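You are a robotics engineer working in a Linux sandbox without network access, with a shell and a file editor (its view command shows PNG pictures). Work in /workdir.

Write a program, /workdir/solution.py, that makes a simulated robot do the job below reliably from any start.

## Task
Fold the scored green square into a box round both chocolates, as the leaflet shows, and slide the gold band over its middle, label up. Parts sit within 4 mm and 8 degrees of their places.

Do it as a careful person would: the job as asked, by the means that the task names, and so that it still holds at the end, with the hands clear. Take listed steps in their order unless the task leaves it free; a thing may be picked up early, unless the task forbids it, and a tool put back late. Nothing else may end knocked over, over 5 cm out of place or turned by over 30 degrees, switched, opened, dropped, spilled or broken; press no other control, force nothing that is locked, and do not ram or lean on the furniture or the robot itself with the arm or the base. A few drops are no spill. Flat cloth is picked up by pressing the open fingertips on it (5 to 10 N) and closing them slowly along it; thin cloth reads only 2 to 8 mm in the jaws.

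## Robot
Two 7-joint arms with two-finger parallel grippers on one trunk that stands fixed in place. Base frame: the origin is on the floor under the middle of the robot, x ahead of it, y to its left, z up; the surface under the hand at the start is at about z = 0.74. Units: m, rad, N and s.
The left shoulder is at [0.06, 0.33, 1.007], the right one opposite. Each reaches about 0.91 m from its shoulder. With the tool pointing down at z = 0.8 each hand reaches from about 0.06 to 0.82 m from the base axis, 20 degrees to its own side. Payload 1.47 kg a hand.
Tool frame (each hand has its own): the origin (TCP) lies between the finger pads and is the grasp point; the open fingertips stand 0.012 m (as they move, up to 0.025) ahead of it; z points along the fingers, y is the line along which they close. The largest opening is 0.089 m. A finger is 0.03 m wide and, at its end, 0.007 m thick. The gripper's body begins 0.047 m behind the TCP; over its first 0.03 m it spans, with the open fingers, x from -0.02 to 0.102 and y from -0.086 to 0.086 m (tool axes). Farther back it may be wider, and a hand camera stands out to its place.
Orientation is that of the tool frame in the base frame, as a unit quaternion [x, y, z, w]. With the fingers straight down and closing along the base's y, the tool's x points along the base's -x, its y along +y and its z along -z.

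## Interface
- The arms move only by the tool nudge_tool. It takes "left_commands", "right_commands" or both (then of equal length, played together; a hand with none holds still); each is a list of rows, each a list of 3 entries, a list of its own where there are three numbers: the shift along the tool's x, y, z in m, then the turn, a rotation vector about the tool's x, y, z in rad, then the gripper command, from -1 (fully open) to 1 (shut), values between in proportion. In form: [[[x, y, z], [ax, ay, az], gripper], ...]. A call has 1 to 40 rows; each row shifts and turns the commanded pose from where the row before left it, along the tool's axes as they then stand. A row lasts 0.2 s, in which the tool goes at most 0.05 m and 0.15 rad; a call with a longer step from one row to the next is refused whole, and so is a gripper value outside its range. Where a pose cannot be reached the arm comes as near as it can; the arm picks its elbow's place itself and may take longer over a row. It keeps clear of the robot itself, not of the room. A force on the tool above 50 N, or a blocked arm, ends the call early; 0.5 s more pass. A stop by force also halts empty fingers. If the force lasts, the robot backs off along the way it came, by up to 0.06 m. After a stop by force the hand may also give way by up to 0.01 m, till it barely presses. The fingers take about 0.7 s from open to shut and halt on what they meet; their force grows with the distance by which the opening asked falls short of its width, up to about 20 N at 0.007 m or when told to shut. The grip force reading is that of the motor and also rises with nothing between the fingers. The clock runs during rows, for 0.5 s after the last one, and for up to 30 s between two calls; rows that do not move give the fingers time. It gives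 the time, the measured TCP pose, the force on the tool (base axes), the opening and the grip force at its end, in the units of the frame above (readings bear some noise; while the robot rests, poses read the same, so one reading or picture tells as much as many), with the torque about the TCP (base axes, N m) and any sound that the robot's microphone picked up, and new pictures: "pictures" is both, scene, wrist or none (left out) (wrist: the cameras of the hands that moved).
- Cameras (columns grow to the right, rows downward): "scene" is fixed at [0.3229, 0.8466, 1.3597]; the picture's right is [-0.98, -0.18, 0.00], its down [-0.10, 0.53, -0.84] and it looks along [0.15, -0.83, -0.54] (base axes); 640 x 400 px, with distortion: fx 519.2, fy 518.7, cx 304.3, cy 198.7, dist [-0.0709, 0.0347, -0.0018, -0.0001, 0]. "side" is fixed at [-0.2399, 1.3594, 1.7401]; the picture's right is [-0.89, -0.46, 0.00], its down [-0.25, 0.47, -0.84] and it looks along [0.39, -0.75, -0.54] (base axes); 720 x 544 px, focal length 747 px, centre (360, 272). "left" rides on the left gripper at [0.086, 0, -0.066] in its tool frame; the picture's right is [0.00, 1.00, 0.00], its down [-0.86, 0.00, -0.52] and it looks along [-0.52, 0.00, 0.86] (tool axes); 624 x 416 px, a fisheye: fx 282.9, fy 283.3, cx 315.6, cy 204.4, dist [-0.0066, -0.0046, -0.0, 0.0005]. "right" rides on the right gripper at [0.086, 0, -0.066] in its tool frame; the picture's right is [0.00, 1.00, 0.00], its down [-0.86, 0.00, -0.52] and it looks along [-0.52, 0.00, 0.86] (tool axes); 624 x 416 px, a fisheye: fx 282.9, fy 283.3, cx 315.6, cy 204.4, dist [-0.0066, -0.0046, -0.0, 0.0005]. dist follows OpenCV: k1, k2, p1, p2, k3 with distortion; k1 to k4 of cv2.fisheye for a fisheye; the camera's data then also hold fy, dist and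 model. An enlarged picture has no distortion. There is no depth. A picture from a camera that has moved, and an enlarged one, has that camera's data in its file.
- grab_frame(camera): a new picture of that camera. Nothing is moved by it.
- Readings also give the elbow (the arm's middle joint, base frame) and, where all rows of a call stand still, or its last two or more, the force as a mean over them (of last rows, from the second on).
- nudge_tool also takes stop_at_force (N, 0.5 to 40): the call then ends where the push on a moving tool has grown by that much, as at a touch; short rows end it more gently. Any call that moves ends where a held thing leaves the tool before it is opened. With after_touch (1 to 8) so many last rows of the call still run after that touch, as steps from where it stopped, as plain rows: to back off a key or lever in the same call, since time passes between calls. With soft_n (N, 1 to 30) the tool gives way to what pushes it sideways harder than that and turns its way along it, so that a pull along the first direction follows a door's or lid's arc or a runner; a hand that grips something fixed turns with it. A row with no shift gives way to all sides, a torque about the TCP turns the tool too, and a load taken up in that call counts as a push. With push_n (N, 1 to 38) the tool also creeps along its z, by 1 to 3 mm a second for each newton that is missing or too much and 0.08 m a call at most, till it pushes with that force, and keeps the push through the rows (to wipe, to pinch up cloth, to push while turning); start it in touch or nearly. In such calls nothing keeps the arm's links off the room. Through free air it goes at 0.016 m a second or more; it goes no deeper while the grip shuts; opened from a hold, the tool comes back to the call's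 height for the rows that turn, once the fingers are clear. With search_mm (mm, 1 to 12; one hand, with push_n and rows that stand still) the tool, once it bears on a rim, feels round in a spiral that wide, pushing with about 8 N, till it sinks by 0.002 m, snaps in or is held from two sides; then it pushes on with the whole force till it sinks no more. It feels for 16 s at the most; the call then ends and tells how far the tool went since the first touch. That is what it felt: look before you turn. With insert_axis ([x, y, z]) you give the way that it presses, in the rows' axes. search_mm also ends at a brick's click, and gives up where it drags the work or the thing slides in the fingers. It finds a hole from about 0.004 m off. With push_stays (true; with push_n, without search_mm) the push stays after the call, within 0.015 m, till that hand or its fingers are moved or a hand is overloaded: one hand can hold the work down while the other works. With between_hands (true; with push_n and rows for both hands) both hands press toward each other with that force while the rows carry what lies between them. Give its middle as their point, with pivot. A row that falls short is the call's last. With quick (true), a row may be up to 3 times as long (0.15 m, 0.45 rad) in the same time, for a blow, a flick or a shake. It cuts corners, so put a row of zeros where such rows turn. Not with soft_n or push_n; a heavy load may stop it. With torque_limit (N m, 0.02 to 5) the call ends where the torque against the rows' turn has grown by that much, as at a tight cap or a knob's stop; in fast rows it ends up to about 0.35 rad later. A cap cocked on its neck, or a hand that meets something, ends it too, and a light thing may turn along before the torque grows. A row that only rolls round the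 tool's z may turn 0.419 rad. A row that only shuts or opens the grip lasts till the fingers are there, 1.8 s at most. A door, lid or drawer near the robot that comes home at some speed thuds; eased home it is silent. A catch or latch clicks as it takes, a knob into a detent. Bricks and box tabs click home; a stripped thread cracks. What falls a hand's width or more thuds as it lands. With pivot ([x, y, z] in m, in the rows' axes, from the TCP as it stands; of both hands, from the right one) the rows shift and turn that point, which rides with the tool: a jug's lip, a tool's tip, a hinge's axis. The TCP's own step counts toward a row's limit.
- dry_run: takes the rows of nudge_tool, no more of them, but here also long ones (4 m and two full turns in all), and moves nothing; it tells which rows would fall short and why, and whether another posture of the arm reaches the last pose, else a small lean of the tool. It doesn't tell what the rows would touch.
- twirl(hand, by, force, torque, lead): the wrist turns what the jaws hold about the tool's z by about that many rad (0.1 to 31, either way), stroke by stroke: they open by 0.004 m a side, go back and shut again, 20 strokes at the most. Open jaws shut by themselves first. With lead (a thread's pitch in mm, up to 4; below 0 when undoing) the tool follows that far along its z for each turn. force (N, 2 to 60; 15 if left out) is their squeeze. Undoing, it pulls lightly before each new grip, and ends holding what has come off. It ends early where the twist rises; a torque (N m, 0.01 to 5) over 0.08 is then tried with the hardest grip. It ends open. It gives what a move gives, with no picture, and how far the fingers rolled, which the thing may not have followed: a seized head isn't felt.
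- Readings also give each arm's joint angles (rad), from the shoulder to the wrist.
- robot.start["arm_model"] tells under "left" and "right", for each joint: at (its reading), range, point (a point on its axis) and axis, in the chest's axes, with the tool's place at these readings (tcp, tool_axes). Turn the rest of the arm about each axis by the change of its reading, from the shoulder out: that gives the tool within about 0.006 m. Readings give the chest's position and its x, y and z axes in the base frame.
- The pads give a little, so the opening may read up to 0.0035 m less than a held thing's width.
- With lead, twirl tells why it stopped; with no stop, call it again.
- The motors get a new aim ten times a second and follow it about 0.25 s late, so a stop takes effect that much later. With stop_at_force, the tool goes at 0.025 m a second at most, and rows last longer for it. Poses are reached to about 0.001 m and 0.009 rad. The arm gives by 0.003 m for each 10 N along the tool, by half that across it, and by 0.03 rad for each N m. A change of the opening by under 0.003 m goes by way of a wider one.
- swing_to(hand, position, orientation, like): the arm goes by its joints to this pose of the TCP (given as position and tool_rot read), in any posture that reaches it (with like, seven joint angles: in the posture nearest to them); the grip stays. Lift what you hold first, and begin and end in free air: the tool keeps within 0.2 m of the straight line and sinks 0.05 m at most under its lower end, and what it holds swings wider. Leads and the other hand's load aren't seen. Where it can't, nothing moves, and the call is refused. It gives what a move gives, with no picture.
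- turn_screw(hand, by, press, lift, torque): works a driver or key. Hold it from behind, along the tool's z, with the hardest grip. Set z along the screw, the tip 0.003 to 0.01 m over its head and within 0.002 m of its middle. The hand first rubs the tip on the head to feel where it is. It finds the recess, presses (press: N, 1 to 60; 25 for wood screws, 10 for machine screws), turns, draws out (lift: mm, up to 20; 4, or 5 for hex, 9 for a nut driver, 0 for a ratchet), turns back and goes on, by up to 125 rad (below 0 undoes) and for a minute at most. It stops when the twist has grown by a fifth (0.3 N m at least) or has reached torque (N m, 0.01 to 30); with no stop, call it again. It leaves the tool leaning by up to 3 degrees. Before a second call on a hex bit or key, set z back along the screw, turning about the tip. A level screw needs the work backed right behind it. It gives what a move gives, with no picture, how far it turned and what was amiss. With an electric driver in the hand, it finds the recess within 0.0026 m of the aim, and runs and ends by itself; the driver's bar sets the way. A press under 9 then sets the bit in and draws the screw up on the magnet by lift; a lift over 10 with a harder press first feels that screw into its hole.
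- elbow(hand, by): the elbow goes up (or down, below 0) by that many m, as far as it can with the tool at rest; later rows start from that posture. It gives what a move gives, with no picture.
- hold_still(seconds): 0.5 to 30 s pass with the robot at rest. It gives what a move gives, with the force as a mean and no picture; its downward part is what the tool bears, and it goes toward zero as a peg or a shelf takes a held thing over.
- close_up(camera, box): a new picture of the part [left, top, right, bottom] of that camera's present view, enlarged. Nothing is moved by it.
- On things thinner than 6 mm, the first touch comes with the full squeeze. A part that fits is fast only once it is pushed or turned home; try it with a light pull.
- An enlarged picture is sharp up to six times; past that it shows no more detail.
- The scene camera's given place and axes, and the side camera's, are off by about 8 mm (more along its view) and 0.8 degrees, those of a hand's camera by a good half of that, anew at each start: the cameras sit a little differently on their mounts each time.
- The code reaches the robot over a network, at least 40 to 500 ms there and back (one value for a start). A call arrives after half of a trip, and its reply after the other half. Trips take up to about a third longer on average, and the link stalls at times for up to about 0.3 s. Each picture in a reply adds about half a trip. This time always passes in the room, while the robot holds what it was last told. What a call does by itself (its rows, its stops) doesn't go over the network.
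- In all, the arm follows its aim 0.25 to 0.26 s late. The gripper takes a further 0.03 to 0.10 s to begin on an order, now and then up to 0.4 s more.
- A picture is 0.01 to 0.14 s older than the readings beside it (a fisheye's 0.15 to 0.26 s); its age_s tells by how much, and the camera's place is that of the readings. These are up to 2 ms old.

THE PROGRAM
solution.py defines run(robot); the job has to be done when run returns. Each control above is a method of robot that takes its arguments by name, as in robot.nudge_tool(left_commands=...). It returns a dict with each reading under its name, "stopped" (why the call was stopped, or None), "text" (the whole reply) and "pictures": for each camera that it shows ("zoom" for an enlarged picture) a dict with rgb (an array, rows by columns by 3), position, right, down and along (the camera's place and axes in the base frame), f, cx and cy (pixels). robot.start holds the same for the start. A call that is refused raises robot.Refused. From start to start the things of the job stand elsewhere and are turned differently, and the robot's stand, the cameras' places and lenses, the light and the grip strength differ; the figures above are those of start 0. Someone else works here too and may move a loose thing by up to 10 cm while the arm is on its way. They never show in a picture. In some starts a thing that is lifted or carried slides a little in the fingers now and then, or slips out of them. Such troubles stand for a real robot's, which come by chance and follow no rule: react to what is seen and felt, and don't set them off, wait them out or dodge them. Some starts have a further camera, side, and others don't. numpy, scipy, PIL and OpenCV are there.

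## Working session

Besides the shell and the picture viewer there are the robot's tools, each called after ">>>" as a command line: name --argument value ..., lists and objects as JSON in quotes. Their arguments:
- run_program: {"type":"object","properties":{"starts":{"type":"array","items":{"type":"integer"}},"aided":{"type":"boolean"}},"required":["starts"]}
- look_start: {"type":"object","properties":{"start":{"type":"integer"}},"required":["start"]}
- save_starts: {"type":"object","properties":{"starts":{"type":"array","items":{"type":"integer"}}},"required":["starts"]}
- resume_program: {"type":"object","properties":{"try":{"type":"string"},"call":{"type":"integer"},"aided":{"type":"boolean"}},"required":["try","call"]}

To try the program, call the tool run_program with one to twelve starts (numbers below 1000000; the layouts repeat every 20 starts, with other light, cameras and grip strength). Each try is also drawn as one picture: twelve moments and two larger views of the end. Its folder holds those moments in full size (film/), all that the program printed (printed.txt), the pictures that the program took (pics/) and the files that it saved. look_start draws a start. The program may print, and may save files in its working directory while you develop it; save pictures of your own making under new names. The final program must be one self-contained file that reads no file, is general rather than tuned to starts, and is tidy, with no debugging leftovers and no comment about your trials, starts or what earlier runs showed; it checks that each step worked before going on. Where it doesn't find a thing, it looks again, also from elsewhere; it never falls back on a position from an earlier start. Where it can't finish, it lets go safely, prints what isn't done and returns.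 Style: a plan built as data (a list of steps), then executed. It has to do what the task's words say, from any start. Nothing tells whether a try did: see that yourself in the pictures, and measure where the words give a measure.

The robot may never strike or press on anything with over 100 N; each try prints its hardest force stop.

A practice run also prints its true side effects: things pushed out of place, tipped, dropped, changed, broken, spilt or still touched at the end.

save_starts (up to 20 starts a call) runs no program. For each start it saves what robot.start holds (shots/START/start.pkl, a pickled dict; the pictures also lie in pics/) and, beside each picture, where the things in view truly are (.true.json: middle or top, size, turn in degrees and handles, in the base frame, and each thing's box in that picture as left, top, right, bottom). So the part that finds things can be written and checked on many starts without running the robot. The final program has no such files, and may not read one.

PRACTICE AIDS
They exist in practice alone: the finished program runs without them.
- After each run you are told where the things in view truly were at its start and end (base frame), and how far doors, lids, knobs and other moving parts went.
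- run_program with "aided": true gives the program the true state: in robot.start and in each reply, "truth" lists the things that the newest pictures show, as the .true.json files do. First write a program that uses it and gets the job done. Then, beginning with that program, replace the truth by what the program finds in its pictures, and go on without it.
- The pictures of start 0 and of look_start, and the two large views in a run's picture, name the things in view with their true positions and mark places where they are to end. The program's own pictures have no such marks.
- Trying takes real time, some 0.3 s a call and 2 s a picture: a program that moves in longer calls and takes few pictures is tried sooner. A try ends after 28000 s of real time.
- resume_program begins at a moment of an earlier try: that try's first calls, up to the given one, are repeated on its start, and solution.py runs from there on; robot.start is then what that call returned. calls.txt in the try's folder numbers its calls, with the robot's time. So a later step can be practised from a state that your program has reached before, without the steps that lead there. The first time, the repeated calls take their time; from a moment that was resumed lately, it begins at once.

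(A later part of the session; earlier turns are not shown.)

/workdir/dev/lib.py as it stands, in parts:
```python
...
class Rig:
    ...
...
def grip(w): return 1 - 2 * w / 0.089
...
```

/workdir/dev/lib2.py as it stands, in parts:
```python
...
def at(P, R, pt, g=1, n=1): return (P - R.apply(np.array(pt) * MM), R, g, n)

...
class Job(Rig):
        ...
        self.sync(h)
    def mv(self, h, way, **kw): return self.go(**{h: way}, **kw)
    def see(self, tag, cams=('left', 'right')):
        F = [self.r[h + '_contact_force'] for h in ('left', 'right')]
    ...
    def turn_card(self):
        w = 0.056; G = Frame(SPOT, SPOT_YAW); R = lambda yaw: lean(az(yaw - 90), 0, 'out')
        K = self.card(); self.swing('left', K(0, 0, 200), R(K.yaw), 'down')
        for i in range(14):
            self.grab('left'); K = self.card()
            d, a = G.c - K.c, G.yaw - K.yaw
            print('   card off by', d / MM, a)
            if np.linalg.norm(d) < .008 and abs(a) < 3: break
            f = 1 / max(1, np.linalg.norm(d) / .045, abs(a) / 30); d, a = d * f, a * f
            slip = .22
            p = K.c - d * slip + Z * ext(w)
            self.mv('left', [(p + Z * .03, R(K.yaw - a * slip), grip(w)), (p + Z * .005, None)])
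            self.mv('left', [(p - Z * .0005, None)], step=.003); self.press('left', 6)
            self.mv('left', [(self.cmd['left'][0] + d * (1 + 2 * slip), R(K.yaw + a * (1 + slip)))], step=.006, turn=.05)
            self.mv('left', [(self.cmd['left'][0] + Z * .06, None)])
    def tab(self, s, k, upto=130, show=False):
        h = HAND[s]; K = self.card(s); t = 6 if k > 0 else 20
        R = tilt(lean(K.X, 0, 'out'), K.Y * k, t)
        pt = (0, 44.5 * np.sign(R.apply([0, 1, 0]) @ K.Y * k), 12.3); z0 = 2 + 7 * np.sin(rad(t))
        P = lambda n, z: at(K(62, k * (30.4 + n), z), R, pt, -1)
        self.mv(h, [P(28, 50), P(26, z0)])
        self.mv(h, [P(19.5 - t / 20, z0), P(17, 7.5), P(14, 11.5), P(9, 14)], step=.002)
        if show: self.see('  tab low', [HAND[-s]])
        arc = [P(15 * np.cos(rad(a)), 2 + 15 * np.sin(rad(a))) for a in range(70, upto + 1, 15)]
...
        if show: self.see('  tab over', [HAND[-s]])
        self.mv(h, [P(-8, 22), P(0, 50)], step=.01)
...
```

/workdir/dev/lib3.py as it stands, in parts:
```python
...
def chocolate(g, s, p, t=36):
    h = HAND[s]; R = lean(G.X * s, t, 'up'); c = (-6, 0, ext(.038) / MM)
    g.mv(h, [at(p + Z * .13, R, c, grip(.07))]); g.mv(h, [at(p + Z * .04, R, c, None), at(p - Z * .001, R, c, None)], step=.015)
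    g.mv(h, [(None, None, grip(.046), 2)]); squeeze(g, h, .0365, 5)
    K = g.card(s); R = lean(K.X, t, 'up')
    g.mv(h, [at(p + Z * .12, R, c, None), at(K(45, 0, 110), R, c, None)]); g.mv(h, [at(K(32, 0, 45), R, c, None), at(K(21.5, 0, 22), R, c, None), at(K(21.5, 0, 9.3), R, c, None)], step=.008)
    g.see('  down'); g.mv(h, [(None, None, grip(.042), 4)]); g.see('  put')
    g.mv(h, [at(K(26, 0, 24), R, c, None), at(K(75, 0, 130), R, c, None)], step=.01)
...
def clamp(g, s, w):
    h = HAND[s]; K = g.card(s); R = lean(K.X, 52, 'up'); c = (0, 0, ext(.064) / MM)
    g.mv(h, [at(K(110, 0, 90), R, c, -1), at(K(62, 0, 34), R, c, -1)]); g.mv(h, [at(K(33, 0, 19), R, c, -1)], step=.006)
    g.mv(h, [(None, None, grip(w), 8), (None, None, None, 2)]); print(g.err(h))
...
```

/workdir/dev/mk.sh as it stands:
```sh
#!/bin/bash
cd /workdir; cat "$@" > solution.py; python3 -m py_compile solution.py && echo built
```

```bash
cd /workdir; python3 - <<'E'
s=open('/workdir/dev/lib2.py').read()
s=s.replace("            self.mv('left', [(self.cmd['left'][0] + Z * .06, None)])","            self.mv('left', [(self.cmd['left'][0] + Z * .003, None, grip(w + .006))], step=.01); self.mv('left', [(self.cmd['left'][0] + Z * .06, None)])")
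s=s.replace("    def mv(self, h, way, **kw): return self.go(**{h: way}, **kw)","    def mv(self, h, way, **kw): return self.go(**{h: way}, **kw)\n    def jaws(self, h, w): self.mv(h, [(None, None, grip(w))])")
s=s.replace("        self.mv(h, [P(28, 50), P(26, z0)])","        self.jaws(h, .089); self.mv(h, [P(28, 50), P(26, z0)])")
open('/workdir/dev/lib2.py','w').write(s)
s=open('/workdir/dev/lib3.py').read()
s=s.replace("    g.mv(h, [at(p + Z * .13, R, c, grip(.07))])","    g.jaws(h, .07); g.mv(h, [at(p + Z * .13, R, c, None)])").replace("    g.mv(h, [at(K(110, 0, 90), R, c, -1)","    g.jaws(h, .089); g.mv(h, [at(K(110, 0, 90), R, c, -1)")
open('/workdir/dev/lib3.py','w').write(s)
E
echo "
def run(robot): play(robot, STEPS)" > dev/e8.py; dev/mk.sh dev/lib.py dev/lib2.py dev/lib3.py dev/e8.py
```

```text
built
```

>>> run_program --starts '[9]' --aided true

```text
start 9: the program ran to its end; ended at 396 s after 239 calls; force stops 0; side effects: swap card back is still touched; swap card front is still touched; picture: runs/017_start9/film.png
truly, at the start (base frame, m): scored green square middle [0.418, 0.191, 0.741], turned 173.0 degrees; gold paper band middle [0.534, 0.031, 0.758], turned 35.0 degrees; round chocolate middle [0.64, -0.218, 0.749], turned -166.0 degrees; round chocolate middle [0.608, -0.099, 0.749], turned -47.0 degrees; swap trimmings board middle [0.439, -0.156, 0.743], turned -89.0 degrees; scored green square back point middle [0.409, 0.118, 0.751], turned to 16.0 degrees (shut 90.0, open 0.0); scored green square left back tab middle [0.468, 0.146, 0.746], turned to 22.0 degrees (shut 90.0, open 0.0); scored green square back wall middle [0.413, 0.145, 0.743], turned to 9.0 degrees (shut 90.0, open 0.0); scored green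 square left point middle [0.498, 0.181, 0.749], turned to 16.0 degrees (shut 90.0, open 0.0); scored green square left wall middle [0.475, 0.184, 0.743], turned to 8.9 degrees (shut 90.0, open 0.0); scored green square left front tab middle [0.477, 0.223, 0.746], turned to 22.0 degrees (shut 90.0, open 0.0); scored green square right back tab middle [0.358, 0.159, 0.746], turned to 22.0 degrees (shut 90.0, open 0.0); scored green square front point middle [0.426, 0.263, 0.751], turned to 16.0 degrees (shut 86.0, open 0.0); scored green square front wall middle [0.423, 0.236, 0.743], turned to 9.0 degrees (shut 90.0, open 0.0); scored green square right wall middle [0.36, 0.197, 0.743], turned to 8.9 degrees (shut 90.0, open 0.0); scored green square right point middle [0.337, 0.2, 0.749], turned to 16.0 degrees (shut 90.0, open 0.0)
truly, at the end (base frame, m): scored green square middle [0.421, 0.281, 0.74], turned 106.0 degrees; gold paper band middle [0.534, 0.031, 0.758], turned 35.0 degrees; round chocolate middle [0.426, 0.259, 0.75], turned -162.0 degrees; round chocolate middle [0.414, 0.299, 0.75], turned -39.0 degrees; scored green square right point middle [0.411, 0.317, 0.776], turned to 32.9 degrees (shut 90.0, open 0.0); scored green square right wall middle [0.409, 0.324, 0.754], turned to 93.6 degrees (shut 90.0, open 0.0); scored green square right front tab middle [0.431, 0.327, 0.751], turned to 160.4 degrees (shut 90.0, open 0.0); scored green square right back tab middle [0.386, 0.309, 0.751], turned to 115.3 degrees (shut 90.0, open 0.0); scored green square back point middle [0.402, 0.276, 0.778], turned to 48.0 degrees (shut 90.0, open 0.0); scored green square front point middle [0.445, 0.288, 0.782], turned to 23.2 degrees (shut 86.0, open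 0.0); scored green square back wall middle [0.391, 0.273, 0.754], turned to 91.7 degrees (shut 90.0, open 0.0); scored green square front wall middle [0.451, 0.29, 0.754], turned to 92.5 degrees (shut 90.0, open 0.0); scored green square left point middle [0.436, 0.228, 0.774], turned to 43.5 degrees (shut 90.0, open 0.0); scored green square left front tab middle [0.462, 0.248, 0.754], turned to 92.9 degrees (shut 90.0, open 0.0); scored green square left back tab middle [0.404, 0.232, 0.754], turned to 91.3 degrees (shut 90.0, open 0.0); scored green square left wall middle [0.435, 0.232, 0.752], turned to 59.5 degrees (shut 90.0, open 0.0)
truly, parts that move: scored green square back point turns from 90 (shut) to 0 (open) degrees: 16 at the start, -10 to 90 on the way, 48 at the end; scored green square left back tab turns from 90 (shut) to 0 (open) degrees: 22 at the start, 22 to 144.2 on the way, 91.3 at the end; scored green square back wall turns from 90 (shut) to 0 (open) degrees: 9 at the start, 1.4 to 134.1 on the way, 91.7 at the end; scored green square left point turns from 90 (shut) to 0 (open) degrees: 16 at the start, 16 to 82.2 on the way, 43.5 at the end; scored green square left wall turns from 90 (shut) to 0 (open) degrees: 8.9 at the start, 3.6 to 96.6 on the way, 59.5 at the end; scored green square left front tab turns from 90 (shut) to 0 (open) degrees: 22 at the start, 22 to 148.1 on the way, 92.9 at the end; scored green square right back tab turns from 90 (shut) to 0 (open) degrees: 22 at the start, 22 to 144.1 on the way, 115.3 at the end; scored green square front point turns from 86 (shut) to 0 (open) degrees: 16 at the start, -17.3 to 44.8 on the way, 23.2 at the end
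.5, -0.5, 2.1] w=0.0648 gf=26.6
end1           127 113  91  91 | 96  40 | 33  18 | 92  92 |  3   0 | [0.421, 0.281, 0.74] 106 t0 F[[0.3, 0.0, -0.4], [0.1, -0.6, 3.1]]
== end2 after call 191
left p=[0.4077 0.3271 0.7715] dp=[ 0.1966 -0.9683  0.0267] dR=[ 0.09 -0.11 -0.11] F=[-0.2, 0.5, -0.3] w=0.0648 gf=17.0
  clamp        128 113  91  91 | 96  40 | 33  18 | 92  92 |  3   0 | [0.421, 0.281, 0.74] 106 t0 F[[-0.2, 0.5, -0.3], [1.0, -0.4, 2.3]]
  handed       125 113  91  91 | 96  40 | 33  18 | 92  92 |  2   0 | [0.421, 0.281, 0.741] 106 t0 F[[0.9, -0.7, 0.1], [-0.2, -0.1, 0.1]]
  wall in      119 113  99  98 | 96  85 | 33  18 | 92  92 |  2   0 | [0.421, 0.281, 0.741] 106 t0 F[[-0.1, 1.5, -0.6], [2.1, -1.6, -0.4]]
  point 1      113 113 105 105 | 96  88 | 33  43 | 92  92 |  2   0 | [0.421, 0.281, 0.744] 106 t4 F[[-1.0, 2.7, 0.1], [1.9, -3.5, 0.8]]
  point 2      111 110 112 110 | 94  97 | 33  81 | 92  92 |  2   0 | [0.421, 0.28, 0.741] 106 t0 F[[-0.2, -1.2, 0.3], [0.1, -0.5, 1.1]]
  clamped      112 112 112 110 | 94  96 | 33  80 | 92  92 |  2   0 | [0.421, 0.281, 0.74] 106 t0 F[[-0.4, 0.9, 0.7], [0.6, -1.0, 1.1]]
left p=[0.4077 0.3267 0.7716] dp=[ 0.1966 -1.3683  0.1267] dR=[ 0.09 -0.11 -0.11] F=[-0.4, 0.9, 0.7] w=0.0648 gf=27.5
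end2           113 112 112 111 | 94  96 | 33  44 | 92  92 |  2   0 | [0.421, 0.281, 0.741] 106 t0 F[[-0.5, -0.3, 0.2], [-0.1, -0.7, 0.4]]
== pt1 after call 218
  half         116 114 116 115 | 94  96 | 33  44 | 92  92 | 52   0 | [0.424, 0.283, 0.741] 106 t0 F[[5.1, 1.8, 0.0], [-4.0, -2.2, 1.8]]
  down         113 122 112 121 | 94  89 | 33  60 | 92  92 | 90   0 | [0.423, 0.282, 0.74] 106 t0 F[[4.0, -0.1, 1.1], [-3.6, -0.3, 2.7]]
pt1            113 123 113 121 | 94  89 | 33  44 | 92  92 | 48   0 | [0.421, 0.281, 0.74] 106 t0 F[[-0.2, -0.3, 0.5], [-0.6, -0.5, 0.0]]
== pt2 after call 228
  half         113 129 113 125 | 94  89 | 33  44 | 92  92 | 48  45 | [0.42, 0.281, 0.74] 105 t0 F[[-3.1, -1.0, 0.5], [4.1, 0.5, 2.2]]
  SHORT ['right p=[0.4501 0.262  0.8018] dp=[7.7488 1.0413 8.0346] dR=[ 0.66 -0.85 -0.36] F=[6.5, 1.1, 6.7] w=0.0 gf=20.3'] []
  down         114 132 113 125 | 94  88 | 33  44 | 92  92 | 48  45 | [0.418, 0.28, 0.74] 105 t0 F[[-6.8, -0.9, 1.5], [6.5, 1.1, 6.7]]
  SHORT ['right p=[0.4635 0.2688 0.8471] dp=[-7.6891 -0.4278 -9.8654] dR=[-0.68  0.62  0.54] F=[-0.2, -0.6, 0.4] w=0.0 gf=20.1'] []
pt2            115 160  91  93 | 94  60 | 33  44 | 92  92 | 48  23 | [0.421, 0.281, 0.74] 106 t0 F[[-0.8, 0.4, -0.4], [-0.3, -0.9, 0.4]]
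```

```bash
cd /workdir; cut -c1-150 runs/017*/printed.txt | grep -v "hold at" | head -42
```

```text
== start after call 0
start           22   ?  22  22 |  9   9 | 16  16 |  9   9 | 16  16 | [0.418, 0.191, 0.741] 173 t0 F[[1.0, 0.0, 0.2], [0.0, -0.8, -0.2]]
   card off by [ 2. 99.  0.] -73.0
   card off by [-5. 55.  0.] -42.0
   card off by [-5. 14.  0.] -11.0
   card off by [2. 0. 0.] -2.0
start           22  22  22  22 |  8   9 | 16  16 | 10   9 | 16  16 | [0.418, 0.29, 0.741] 102 t0 F[[0.1, -0.1, 0.2], [-0.2, -0.5, 0.3]]
== tabs1 after call 34
tabs1           64  70  22  22 |  7   9 | 16  16 | 10   9 | 16  16 | [0.419, 0.29, 0.741] 102 t0 F[[0.5, 0.3, 0.0], [1.1, 0.3, 3.1]]
== tabs2 after call 55
tabs2           64  70  70  66 |  7   8 | 16  16 | 10   9 | 16  16 | [0.418, 0.29, 0.741] 102 t0 F[[-0.5, -0.1, 4.6], [0.2, 0.2, -1.2]]
== short1 after call 74
short1          64  70  69  66 |  7  51 | 16  18 |  7   7 | 16  16 | [0.418, 0.29, 0.741] 102 t0 F[[-0.3, -0.6, 5.1], [0.0, 0.0, 0.1]]
== short2 after call 81
short2          64  69  69  66 | 51  51 | 18  18 |  7   7 | 16  16 | [0.418, 0.29, 0.741] 102 t0 F[[0.2, 0.4, -0.7], [0.1, -0.9, 4.8]]
== long1 after call 97
long1           64  83  69  82 | 40  39 | 18  18 |  7  75 | 16  -1 | [0.417, 0.291, 0.741] 103 t0 F[[0.0, 0.0, -0.8], [-0.9, 0.0, 6.2]]
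== long2 after call 116
long2           80  83  81  82 | 40  39 | 18  18 | 73  75 | -1  -1 | [0.419, 0.29, 0.741] 105 t0 F[[0.3, -0.2, 4.9], [-0.6, -0.5, 0.2]]
== chocs after call 132
   squeeze 0.0365 0.0389 6.8
  down          80  83  81  82 | 40  39 | 18  18 | 73  75 | -1  -1 | [0.419, 0.29, 0.741] 105 t0 F[[-0.5, 0.0, -0.6], [-0.1, -0.9, -1.2]]
  put           80  83  81  82 | 40  39 | 18  18 | 73  72 | -1  -1 | [0.419, 0.29, 0.74] 105 t0 F[[-0.2, 0.6, -0.6], [-0.3, 0.3, 0.5]]
   squeeze 0.0365 0.0383 7.3
  down          80  83  81  82 | 40  39 | 18  18 | 73  72 | -1  -1 | [0.419, 0.29, 0.74] 105 t0 F[[0.2, 0.3, 1.4], [-0.4, -0.1, -0.6]]
  put           80  83  81  82 | 40  39 | 18  18 | 73  71 | -1  -1 | [0.419, 0.29, 0.74] 105 t0 F[[0.2, 0.9, 0.3], [0.6, -0.2, 0.5]]
[([0.425, 0.269, 0.75], 0), ([0.414, 0.31, 0.75], 0)]
chocs           80  83  81  82 | 40  39 | 18  18 | 73  71 | -1  -1 | [0.419, 0.29, 0.74] 105 t0 F[[-0.5, 0.0, 1.0], [0.1, -0.3, -0.1]]
== end1 after call 168
right p=[0.4317 0.243  0.7716] dp=[0.0269 0.2966 0.1267] dR=[0.24 0.11 0.23] F=[-0.5, -0.1, 0.3] w=0.065 gf=0.9
  clamp         91  90  91  90 | 40  39 | 18  18 | 92  91 | -0  -0 | [0.418, 0.292, 0.74] 106 t0 F[[-0.2, -0.7, 0.2], [-0.5, -0.1, 0.3]]
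  wall in       88  88  86  86 | 88  39 | 18  18 | 87  87 | -0  -0 | [0.418, 0.291, 0.741] 106 t0 F[[0.8, -0.2, 0.7], [-0.1, 0.0, 0.0]]
  point 1       90  90  90  90 | 96  39 | 24  18 | 91  91 | -0  -0 | [0.418, 0.29, 0.74] 106 t0 F[[-0.3, 0.9, 0.5], [1.0, 0.3, 0.3]]
  point 2       90  90  90  88 | 96  40 | 61  18 | 90  89 | -0   0 | [0.42, 0.28, 0.74] 106 t0 F[[0.9, 0.3, 2.1], [-0.2, 0.6, 0.0]]
  clamped      127 113  91  91 | 96  40 | 63  18 | 92  92 |  3   0 | [0.42, 0.281, 0.74] 106 t0 F[[0.6, 1.3, 2.3], [-0.5, -0.5, 2.1]]
right p=[0.4312 0.2421 0.7719] dp=[-0.4731 -0.6034  0.4267] dR=[0.03 0.01 0.01] F=[-0.5, -0.5, 2.1] w=0.0648 gf=26.6
end1           127 113  91  91 | 96  40 | 33  18 | 92  92 |  3   0 | [0.421, 0.281, 0.74] 106 t0 F[[0.3, 0.0, -0.4], [0.1, -0.6, 3.1]]
== end2 after call 191
left p=[0.4077 0.3271 0.7715] dp=[ 0.1966 -0.9683  0.0267] dR=[ 0.09 -0.11 -0.11] F=[-0.2, 0.5, -0.3] w=0.0648 gf=17.0
  clamp        128 113  91  91 | 96  40 | 33  18 | 92  92 |  3   0 | [0.421, 0.281, 0.74] 106 t0 F[[-0.2, 0.5, -0.3], [1.0, -0.4, 2.3]]
  handed       125 113  91  91 | 96  40 | 33  18 | 92  92 |  2   0 | [0.421, 0.281, 0.741] 106 t0 F[[0.9, -0.7, 0.1], [-0.2, -0.1, 0.1]]
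  wall in      119 113  99  98 | 96  85 | 33  18 | 92  92 |  2   0 | [0.421, 0.281, 0.741] 106 t0 F[[-0.1, 1.5, -0.6], [2.1, -1.6, -0.4]]
```

```bash
cd /workdir; cat dev/lib.py dev/lib2.py dev/lib3.py dev/e8.py; cat dev/mk.sh
```

```text
import numpy as np, cv2, pickle
from scipy.spatial.transform import Rotation as Rot
from PIL import Image
np.set_printoptions(precision=4, suppress=True, linewidth=160)
DOWN = Rot.from_quat([0, 1, 0, 0])
Z = np.array([0, 0, 1.])
rad = np.radians
def V(*a): return np.array(a, float)
def Rz(a): return Rot.from_rotvec(Z * a)

class Rig:
    def __init__(self, robot):
        self.robot = robot
        self.r = robot.start
        self.cmd = {}
        for h in ('left', 'right'):
            p, R = self.pose(h)
            self.cmd[h] = [p, R, 1 - 2 * min(1, self.r[h + '_width'] / 0.089)]
        self.truth = {}
        self.note(self.r)
    def note(self, r):
        t = r.get('truth')
        if t:
            self.fresh = {}
            for x in (t['things'] if isinstance(t, dict) else t):
                n = x['name'].replace('scored green square ', '')
                if 'choc' in n: n += str(sum('choc' in k for k in self.fresh))
                self.fresh[n] = x
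            self.truth.update(self.fresh)
    def pose(self, h):
        return np.array(self.r[h + '_position']), Rot.from_quat(self.r[h + '_tool_rot'])
    def sync(self, h):
        self.cmd[h][:2] = self.pose(h)
    def densify(self, h, way, step, turn):
        p, R, g = self.cmd[h]
        out = []
        for w in way:
            pt = p if w[0] is None else np.array(w[0], float)
            Rt = R if w[1] is None else w[1]
            gt = g if len(w) < 3 or w[2] is None else w[2]
            rv = (R.inv() * Rt).as_rotvec()
            n = int(max(1, np.ceil(np.linalg.norm(pt - p) / step), np.ceil(np.linalg.norm(rv) / turn), w[3] if len(w) > 3 else 1))
            for i in range(1, n + 1):
                out.append((p + (pt - p) * i / n, R * Rot.from_rotvec(rv * i / n), g + (gt - g) * i / n))
            p, R, g = pt, Rt, gt
        return out
    def go(self, left=None, right=None, step=0.03, turn=0.12, pictures=None, retry=True, **kw):
        paths = {h: self.densify(h, w, step, turn) for h, w in (('left', left), ('right', right)) if w}
        n = max(len(v) for v in paths.values())
        for v in paths.values(): v += [v[-1]] * (n - len(v))
        for k in range(0, n, 40):
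            args = {}
            for h, v in paths.items():
                p, R, g = self.cmd[h]
                rows = []
                for pt, Rt, gt in v[k:k + 40]:
                    rows.append([R.inv().apply(pt - p).tolist(), (R.inv() * Rt).as_rotvec().tolist(), float(np.clip(gt, -1, 1))])
                    p, R, g = pt, Rt, gt
                args[h + '_commands'] = rows
                self.cmd[h] = [p, R, g]
            if pictures and k + 40 >= n: args['pictures'] = pictures
            self.r = self.robot.nudge_tool(**args, **kw)
            self.note(self.r)
            if self.r['stopped'] and 'held thing left' in self.r['stopped'] and retry:
                print('  (held thing left)')
                ends = {h: [tuple(v[-1])] for h, v in paths.items()}
                for h in paths: self.sync(h)
                return self.go(**ends, step=step, turn=turn, retry=False, **kw)
            if self.r['stopped']:
                print('  stopped:', self.r['stopped'][:110]) if 'as was asked' not in self.r['stopped'] else None
                for h in paths: self.sync(h)
                break
            off = [h for h in paths if np.linalg.norm(self.pose(h)[0] - self.cmd[h][0]) > 0.006 or (self.pose(h)[1].inv() * self.cmd[h][1]).magnitude() > 0.04]
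            if off:
                print('  SHORT', [self.err(h) for h in off], self.extra())
                for h in off: self.sync(h)
                break
        return self.r
    def extra(self):
        return [l for l in self.r['text'].split('\n') if not l.startswith(('left_', 'right_', 'chest', 't:', 'stops so', 'truth')) and 'allow a turn' not in l]
    def err(self, h):
        p, R = self.pose(h)
        return f"{h} p={p} dp={(p - self.cmd[h][0]) * 1000} dR={np.degrees((R * self.cmd[h][1].inv()).as_rotvec()).round(2)} F={self.r[h + '_contact_force']} w={self.r[h + '_width']} gf={self.r[h + '_finger_force']}"
    def grab(self, cam):
        r = self.robot.grab_frame(camera=cam); self.note(r); return r
    def zoom(self, cam, P, half):
        c = self.grab(cam)['pictures'][cam]
        u = project(c, P); hh, ww = c['rgb'].shape[:2]
        r = self.robot.close_up(camera=cam, box=[int(np.clip(u[0] - half, 0, ww - 20)), int(np.clip(u[1] - half * .75, 0, hh - 20)), int(np.clip(u[0] + half, 20, ww)), int(np.clip(u[1] + half * .75, 20, hh))])
        self.note(r)
        return r['pictures']['zoom']
    def angles(self):
        T = self.fresh
        s = ' '.join(f"{''.join(w[0] for w in k.split())}={T[k]['now']}" for k in sorted(T) if 'now' in T[k])
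        for k in T:
            if k == 'scored green square' or 'band' in k or 'choc' in k: s += f" | {k[:6]} {T[k]['centre']} {T[k]['yaw']} t{T[k]['tilt']}"
        return s

def project(c, P):
    d = np.asarray(P) - c['position']
    x = np.stack([d @ c['right'], d @ c['down'], d @ c['along']], -1)
    if c.get('model') == 'fisheye':
        rr = np.hypot(x[..., 0], x[..., 1]); th = np.arctan2(rr, x[..., 2])
        k = c['dist']; td = th * (1 + k[0] * th**2 + k[1] * th**4 + k[2] * th**6 + k[3] * th**8)
        u = x[..., :2] * (td / np.maximum(rr, 1e-9))[..., None]
    else:
        u = x[..., :2] / x[..., 2:]
    return u * [c['f'], c.get('fy', c['f'])] + [c['cx'], c['cy']]

def ext(w): return -0.0297 + np.sqrt(0.055**2 - (w / 2 - 0.009)**2)
def grip(w): return 1 - 2 * w / 0.089
def lean(out, tilt, cam):
    """Tool leaning back toward the level direction out; cam: 'out', 'up', 'ccw', 'cw' = side of its camera."""
    out = np.asarray(out, float); side = np.cross(Z, out)
    x = {'out': out, 'up': -out, 'ccw': side, 'cw': -side}[cam]
    R0 = Rot.from_matrix(np.stack([x, np.cross(-Z, x), -Z], 1))
    return Rot.from_rotvec(side * rad(tilt)) * R0
def card_frame(g):
    c = g.truth['scored green square']
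    return V(c['centre'][0], c['centre'][1], 0.741), Rz(rad(c['yaw']))

def az(a): return V(np.cos(rad(a)), np.sin(rad(a)), 0)
MM = 0.001
TABLE = 0.740
SPOT, SPOT_YAW = V(.42, .29, TABLE), 100
HAND = {1: 'left', -1: 'right'}
TIP = 0.0246
def tilt(R, toward, deg): return Rot.from_rotvec(np.cross(Z, toward) * rad(deg)) * R

class Frame:
    """Card frame in mm, turned by 180 degrees for s = -1, so that the hand of side s is at +x."""
    def __init__(self, c, yaw, s=1):
        self.c, self.yaw = V(c[0], c[1], TABLE), yaw
        self.X = az(yaw) * s; self.Y = np.cross(Z, self.X); self.s = s
    def side(self, s): return Frame(self.c, self.yaw, s)
    def __call__(self, x, y, z): return self.c + (self.X * x + self.Y * y + Z * z) * MM
def at(P, R, pt, g=1, n=1): return (P - R.apply(np.array(pt) * MM), R, g, n)

LIKE = {
 ('left', 'hold'): [-0.4, 0.3, 0, 2.2, 1.1, 1.1, -2.7], ('right', 'hold'): [0.8, 0.6, 0, 1.6, 1.3, 0.7, -2.2],
 ('left', 'end'): [-0.4, 0.1, 0, 2.3, 0.6, 0.9, 0.9], ('right', 'end'): [0.8, 0.5, 0, 1.7, 0.5, 0.8, 1.8],
 ('left', 'side'): [0, 0.4, 0, 1.8, 0.1, 1.3, 0.2], ('right', 'side'): [1.0, 0.5, 0, 1.7, -0.5, 0.9, -1.7],
 ('left', 'down'): [0, 0, 0, 2.2, 0, 1, 0], ('right', 'down'): [0.6, 0.2, 0, 1.9, 0, 1, -2.4]}

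class Job(Rig):
    def swing(self, h, p, R, like):
        self.r = self.robot.swing_to(hand=h, position=list(map(float, p)), orientation=R.as_quat().tolist(), like=LIKE[h, like] if isinstance(like, str) else like)
        self.cmd[h][:2] = [np.array(p), R]
        if self.r['stopped'] or np.linalg.norm(self.pose(h)[0] - p) > .004: print('  SWING', self.err(h), self.extra())
        self.sync(h)
    def mv(self, h, way, **kw): return self.go(**{h: way}, **kw)
    def jaws(self, h, w): self.mv(h, [(None, None, grip(w))])
    def see(self, tag, cams=('left', 'right')):
        F = [self.r[h + '_contact_force'] for h in ('left', 'right')]
        seen = {}
        for c in cams: self.grab(c); seen.update(self.fresh)
        self.fresh = seen
        T = seen; s = ''
        for grp in (('right back tab', 'right front tab', 'left back tab', 'left front tab'), ('right wall', 'left wall'), ('right point', 'left point'), ('back wall', 'front wall'), ('back point', 'front point')):
            s += ' '.join('%3.0f' % T[k]['now'] if k in T else '  ?' for k in grp) + ' |'
        c = self.truth['scored green square']
        print(f"{tag:14s} {s} {c['centre']} {c['yaw']:.0f} t{c['tilt']} F{F}")
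    def card(self, s=1):
        c = self.truth['scored green square']
        return Frame(c['centre'], (c['yaw'] - SPOT_YAW + 90) % 180 - 90 + SPOT_YAW, s)
    def park(self, s, R, like):
        h = HAND[s]; p = Frame(SPOT, SPOT_YAW, s)(190, 0, 170)
        self.mv(h, [(V(*self.cmd[h][0][:2], max(p[2], self.cmd[h][0][2])), None), (p, None)], step=.04)
        self.swing(h, p, R, like)
    def press(self, h, force):
        for i in range(8):
            self.mv(h, [(None, None, None, 3)]); f = self.r[h + '_contact_force'][2]
            if f > force * .8: break
            self.mv(h, [(self.cmd[h][0] - Z * min(1.5, (force - f) * .35) * MM, None)])
    def hold(self, s, x, y, t=47):
        K = self.card(s); R = lean(K.X, t, 'up'); c = (-15, 0, 24.6); h = HAND[s]
        self.mv(h, [at(K(x + 30, y, 90), R, c), at(K(x, y, 40), R, c), at(K(x, y, 8), R, c)])
        self.mv(h, [at(K(x, y, -.3), R, c)], step=.003); self.press(h, 5)
        print('   hold at', (self.pose(h)[0] + R.apply(V(*c) * MM) - K(x, y, 0)) / MM, (self.cmd[h][0] + R.apply(V(*c) * MM) - K(x, y, 0)) / MM, self.r[h + '_contact_force'])
    def turn_card(self):
        w = 0.056; G = Frame(SPOT, SPOT_YAW); R = lambda yaw: lean(az(yaw - 90), 0, 'out')
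        K = self.card(); self.swing('left', K(0, 0, 200), R(K.yaw), 'down')
        for i in range(14):
            self.grab('left'); K = self.card()
            d, a = G.c - K.c, G.yaw - K.yaw
            print('   card off by', d / MM, a)
            if np.linalg.norm(d) < .008 and abs(a) < 3: break
            f = 1 / max(1, np.linalg.norm(d) / .045, abs(a) / 30); d, a = d * f, a * f
            slip = .22
            p = K.c - d * slip + Z * ext(w)
            self.mv('left', [(p + Z * .03, R(K.yaw - a * slip), grip(w)), (p + Z * .005, None)])
            self.mv('left', [(p - Z * .0005, None)], step=.003); self.press('left', 6)
            self.mv('left', [(self.cmd['left'][0] + d * (1 + 2 * slip), R(K.yaw + a * (1 + slip)))], step=.006, turn=.05)
            self.mv('left', [(self.cmd['left'][0] + Z * .003, None, grip(w + .006))], step=.01); self.mv('left', [(self.cmd['left'][0] + Z * .06, None)])
    def tab(self, s, k, upto=130, show=False):
        h = HAND[s]; K = self.card(s); t = 6 if k > 0 else 20
        R = tilt(lean(K.X, 0, 'out'), K.Y * k, t)
        pt = (0, 44.5 * np.sign(R.apply([0, 1, 0]) @ K.Y * k), 12.3); z0 = 2 + 7 * np.sin(rad(t))
        P = lambda n, z: at(K(62, k * (30.4 + n), z), R, pt, -1)
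        self.jaws(h, .089); self.mv(h, [P(28, 50), P(26, z0)])
        self.mv(h, [P(19.5 - t / 20, z0), P(17, 7.5), P(14, 11.5), P(9, 14)], step=.002)
        if show: self.see('  tab low', [HAND[-s]])
        arc = [P(15 * np.cos(rad(a)), 2 + 15 * np.sin(rad(a))) for a in range(70, upto + 1, 15)]
        self.mv(h, arc + [arc[-1][:3] + (12,)], step=.003)
        if show: self.see('  tab over', [HAND[-s]])
        self.mv(h, [P(-8, 22), P(0, 50)], step=.01)
    def wall(self, s, out, edge, reach, upto, show=False):
        h = HAND[s]; K = self.card(s); o = {'end': K.X, 'side': -K.Y}[out]
        P = lambda u, z, t, n=1: at(K(np.clip(18 - u, 0, 30) * (out == 'side'), 0, z) + o * (edge + u) * MM, lean(o, t, 'out'), (-15, 0, 24.6), 1, n)
        self.mv(h, [P(reach + 25, 70, 12), P(reach + 8, 8.5, 12)])
        self.mv(h, [P(reach - 1, 8.5, 12), P(reach - 5, 15, 20), P(reach - 12, 23, 25)], step=.003)
        if show: self.see('  lifted', [HAND[-s]])
        self.mv(h, [P(20, 22, 25)], step=.004)
        if show: self.see('  u20', [HAND[-s]])
        arc = [P(21 * np.cos(rad(a)) + .5, .8 + 21 * np.sin(rad(a)), 25) for a in np.linspace(85, upto, 5)]
        self.mv(h, arc + [arc[-1][:3] + (12,)], step=.004)
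        if show: self.see('  over', [HAND[-s]])
        self.mv(h, [P(5, 23, 25), P(35, 26, 25), P(50, 90, 25)], step=.015)
    def chocs(self):
        for c in ('left', 'right', 'scene', 'side'):
            if c in self.robot.start['pictures'] or c in HAND.values():
                self.grab(c); C = [np.array(t['centre']) for k, t in self.fresh.items() if 'choc' in k]
                for p in C:
                    if all(np.linalg.norm(p - q) > .02 for q in self.seen): self.seen.append(p)
    def chocolate(self, s, p, w, t=27):
        h = HAND[s]; G = Frame(SPOT, SPOT_YAW, s); R = lean(G.X, t, 'up'); c = (-4, 0, ext(.04) / MM)
        self.mv(h, [at(p + Z * .13, R, c, grip(.07))]); self.mv(h, [at(p + Z * .04, R, c, grip(.07)), at(p - Z * .0005, R, c, grip(.07))], step=.015)
        self.mv(h, [(None, None, grip(.046), 2), (None, None, grip(w), 4), (None, None, None, 3)]); print(self.err(h)); self.grab(h)
        K = self.card(s); R = lean(K.X, t, 'up')
        self.mv(h, [at(p + Z * .12, R, c, None), at(K(21.5, 0, 110), R, c, None)]); self.mv(h, [at(K(21.5, 0, 40), R, c, None), at(K(21.5, 0, 9.5), R, c, None)], step=.008)
        print(self.err(h)); self.mv(h, [(None, None, grip(.047), 4)]); self.see('  put')
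        self.mv(h, [at(K(24, 0, 30), R, c, None), at(K(60, 0, 130), R, c, None)], step=.01)

class Count:
    def __init__(self, robot, n): self.robot, self.n, self.start, self.Refused = robot, n, robot.start, robot.Refused
    def __getattr__(self, k):
        def f(**kw):
            self.n += 1; return getattr(self.robot, k)(**kw)
        return f
def play(robot, steps, first=None, last=None, n0=0):
    g = Job(Count(robot, n0)); on = first is None
    if first: g.see('resumed')
    for name, f in steps:
        on = on or name == first
        if on: print(f'== {name} after call {g.robot.n}'); f(g); g.see(name)
        if name == last: break
G = Frame(SPOT, SPOT_YAW)
def as_holder(g, s, t=47): g.park(s, lean(G.X * s, t, 'up'), 'hold')
def s_start(g):
    g.swing('right', G.side(-1)(300, 0, 220), lean(-G.X, 47, 'up'), 'hold'); g.see('start'); g.turn_card()
def s_tabs1(g): g.park(1, lean(G.X, 0, 'out'), 'end'); g.hold(-1, 24, 0, 53); g.tab(1, 1); g.tab(1, -1)
def s_tabs2(g): as_holder(g, 1); g.park(-1, lean(-G.X, 0, 'out'), 'end'); g.hold(1, 24, 0, 53); g.tab(-1, 1); g.tab(-1, -1)
def s_short1(g): g.wall(-1, 'end', 45, 53.5, 98)
def s_short2(g): as_holder(g, -1); g.park(1, lean(G.X, 20, 'out'), 'end'); g.hold(-1, 4, 0, 45); g.wall(1, 'end', 45, 53.5, 98)
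def s_long1(g): g.park(1, lean(-G.Y, 20, 'out'), 'side'); g.mv('right', [(g.cmd['right'][0] + Z * .02, None)]); g.hold(-1, 12, -16, 42); g.wall(1, 'side', 32, 65, 140)
def s_long2(g): as_holder(g, 1); g.park(-1, lean(G.Y, 20, 'out'), 'side'); g.hold(1, 12, -16, 42); g.wall(-1, 'side', 32, 65, 140)
def s_chocs(g):
    as_holder(g, -1, 27); as_holder(g, 1, 27); C = [V(.64, -.218, .749), V(.608, -.099, .749)]
    g.chocolate(-1, C[0], .038); g.mv('right', [(V(.42, -.2, .95), None)]); g.chocolate(1, C[1], .0365)
    g.mv('right', [(G(-130, 0, 130), lean(-G.X, 50, 'up'))]); g.grab('right'); print([(t['centre'], t['tilt']) for k, t in g.fresh.items() if 'choc' in k])
STEPS = [(f.__name__[2:], f) for f in (s_start, s_tabs1, s_tabs2, s_short1, s_short2, s_long1, s_long2, s_chocs)]

def squeeze(g, h, w, force):
    for i in range(6):
        g.mv(h, [(None, None, grip(w), 4), (None, None, None, 3)]); f = g.r[h + '_finger_force']
        print('   squeeze', w, g.r[h + '_width'], f)
        if f > force * .6: break
        w -= .0015
def chocolate(g, s, p, t=36):
    h = HAND[s]; R = lean(G.X * s, t, 'up'); c = (-6, 0, ext(.038) / MM)
    g.jaws(h, .07); g.mv(h, [at(p + Z * .13, R, c, None)]); g.mv(h, [at(p + Z * .04, R, c, None), at(p - Z * .001, R, c, None)], step=.015)
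    g.mv(h, [(None, None, grip(.046), 2)]); squeeze(g, h, .0365, 5)
    K = g.card(s); R = lean(K.X, t, 'up')
    g.mv(h, [at(p + Z * .12, R, c, None), at(K(45, 0, 110), R, c, None)]); g.mv(h, [at(K(32, 0, 45), R, c, None), at(K(21.5, 0, 22), R, c, None), at(K(21.5, 0, 9.3), R, c, None)], step=.008)
    g.see('  down'); g.mv(h, [(None, None, grip(.042), 4)]); g.see('  put')
    g.mv(h, [at(K(26, 0, 24), R, c, None), at(K(75, 0, 130), R, c, None)], step=.01)
def s_chocs(g):
    as_holder(g, -1, 27); as_holder(g, 1, 27); C = [V(.64, -.218, .749), V(.608, -.099, .749)]
    chocolate(g, -1, C[0]); g.mv('right', [(V(.42, -.2, .95), None)]); chocolate(g, 1, C[1])
    g.mv('left', [(G(130, 0, 130), lean(G.X, 50, 'up'))]); g.mv('right', [(G(-130, 0, 130), lean(-G.X, 50, 'up'))]); g.grab('right'); print([(t['centre'], t['tilt']) for k, t in g.fresh.items() if 'choc' in k])
def clamp(g, s, w):
    h = HAND[s]; K = g.card(s); R = lean(K.X, 52, 'up'); c = (0, 0, ext(.064) / MM)
    g.jaws(h, .089); g.mv(h, [at(K(110, 0, 90), R, c, -1), at(K(62, 0, 34), R, c, -1)]); g.mv(h, [at(K(33, 0, 19), R, c, -1)], step=.006)
    g.mv(h, [(None, None, grip(w), 8), (None, None, None, 2)]); print(g.err(h))
def unclamp(g, s):
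    h = HAND[s]; K = g.card(s)
    g.mv(h, [(None, None, -1, 5)]); g.mv(h, [(g.cmd[h][0] + K.X * .03 + Z * .02, None), (g.cmd[h][0] + K.X * .09 + Z * .07, None)], step=.015)
def shut_end(g, s, w):
    h = HAND[s]; K = g.card(s); P = lambda x, z, t, n=1: at(K(x, 0, z), lean(K.X, t, 'up'), (-15, 0, 24.6), 1, n)
    g.mv(h, [P(125, 70, 35), P(118, 3, 35)]); g.mv(h, [P(70, 3, 35)], step=.005); g.see('  wall in')
    g.mv(h, [P(69, 17, 38), P(56, 19, 45)], step=.003); g.see('  point 1')
    g.mv(h, [P(46, 29, 45), P(36, 31, 45), P(27, 28, 45)], step=.003); g.see('  point 2')
    g.mv(HAND[-s], [(None, None, grip(w), 5), (None, None, None, 5)]); g.see('  clamped'); print(g.err(HAND[-s]))
    g.mv(h, [P(30, 40, 45), P(45, 70, 45)], step=.006); g.mv(h, [P(110, 90, 45)])
def s_end1(g): clamp(g, -1, .066); g.see('  clamp'); shut_end(g, 1, .055)
def s_end2(g): clamp(g, 1, .060); g.see('  clamp'); unclamp(g, -1); g.see('  handed'); shut_end(g, -1, .055)
def long_point(g, k, z=26.8):
    h = 'right'; K = g.card(-1); P = lambda y, z, n=1: at(K(15, y * k, z), lean(K.X, 52, 'up'), (-15, 0, 24.6), 1, n)
    g.mv(h, [P(58, 85), P(55, 36)]); g.mv(h, [P(30, 36), P(22, 34)], step=.004); g.see('  half')
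    g.mv(h, [P(16, 30), P(15, z), P(15, z, 10)], step=.002); g.see('  down')
    g.mv(h, [P(18, 32), P(28, 40), P(45, 60), P(45, 90)], step=.006)
def s_pt1(g): long_point(g, -1)
def s_pt2(g): long_point(g, 1); g.mv('right', [(G(-110, 0, 110), None)])
STEPS = STEPS[:-1] + [(f.__name__[2:], f) for f in (s_chocs, s_end1, s_end2, s_pt1, s_pt2)]

def run(robot): play(robot, STEPS)
#!/bin/bash
cd /workdir; cat "$@" > solution.py; python3 -m py_compile solution.py && echo built
```

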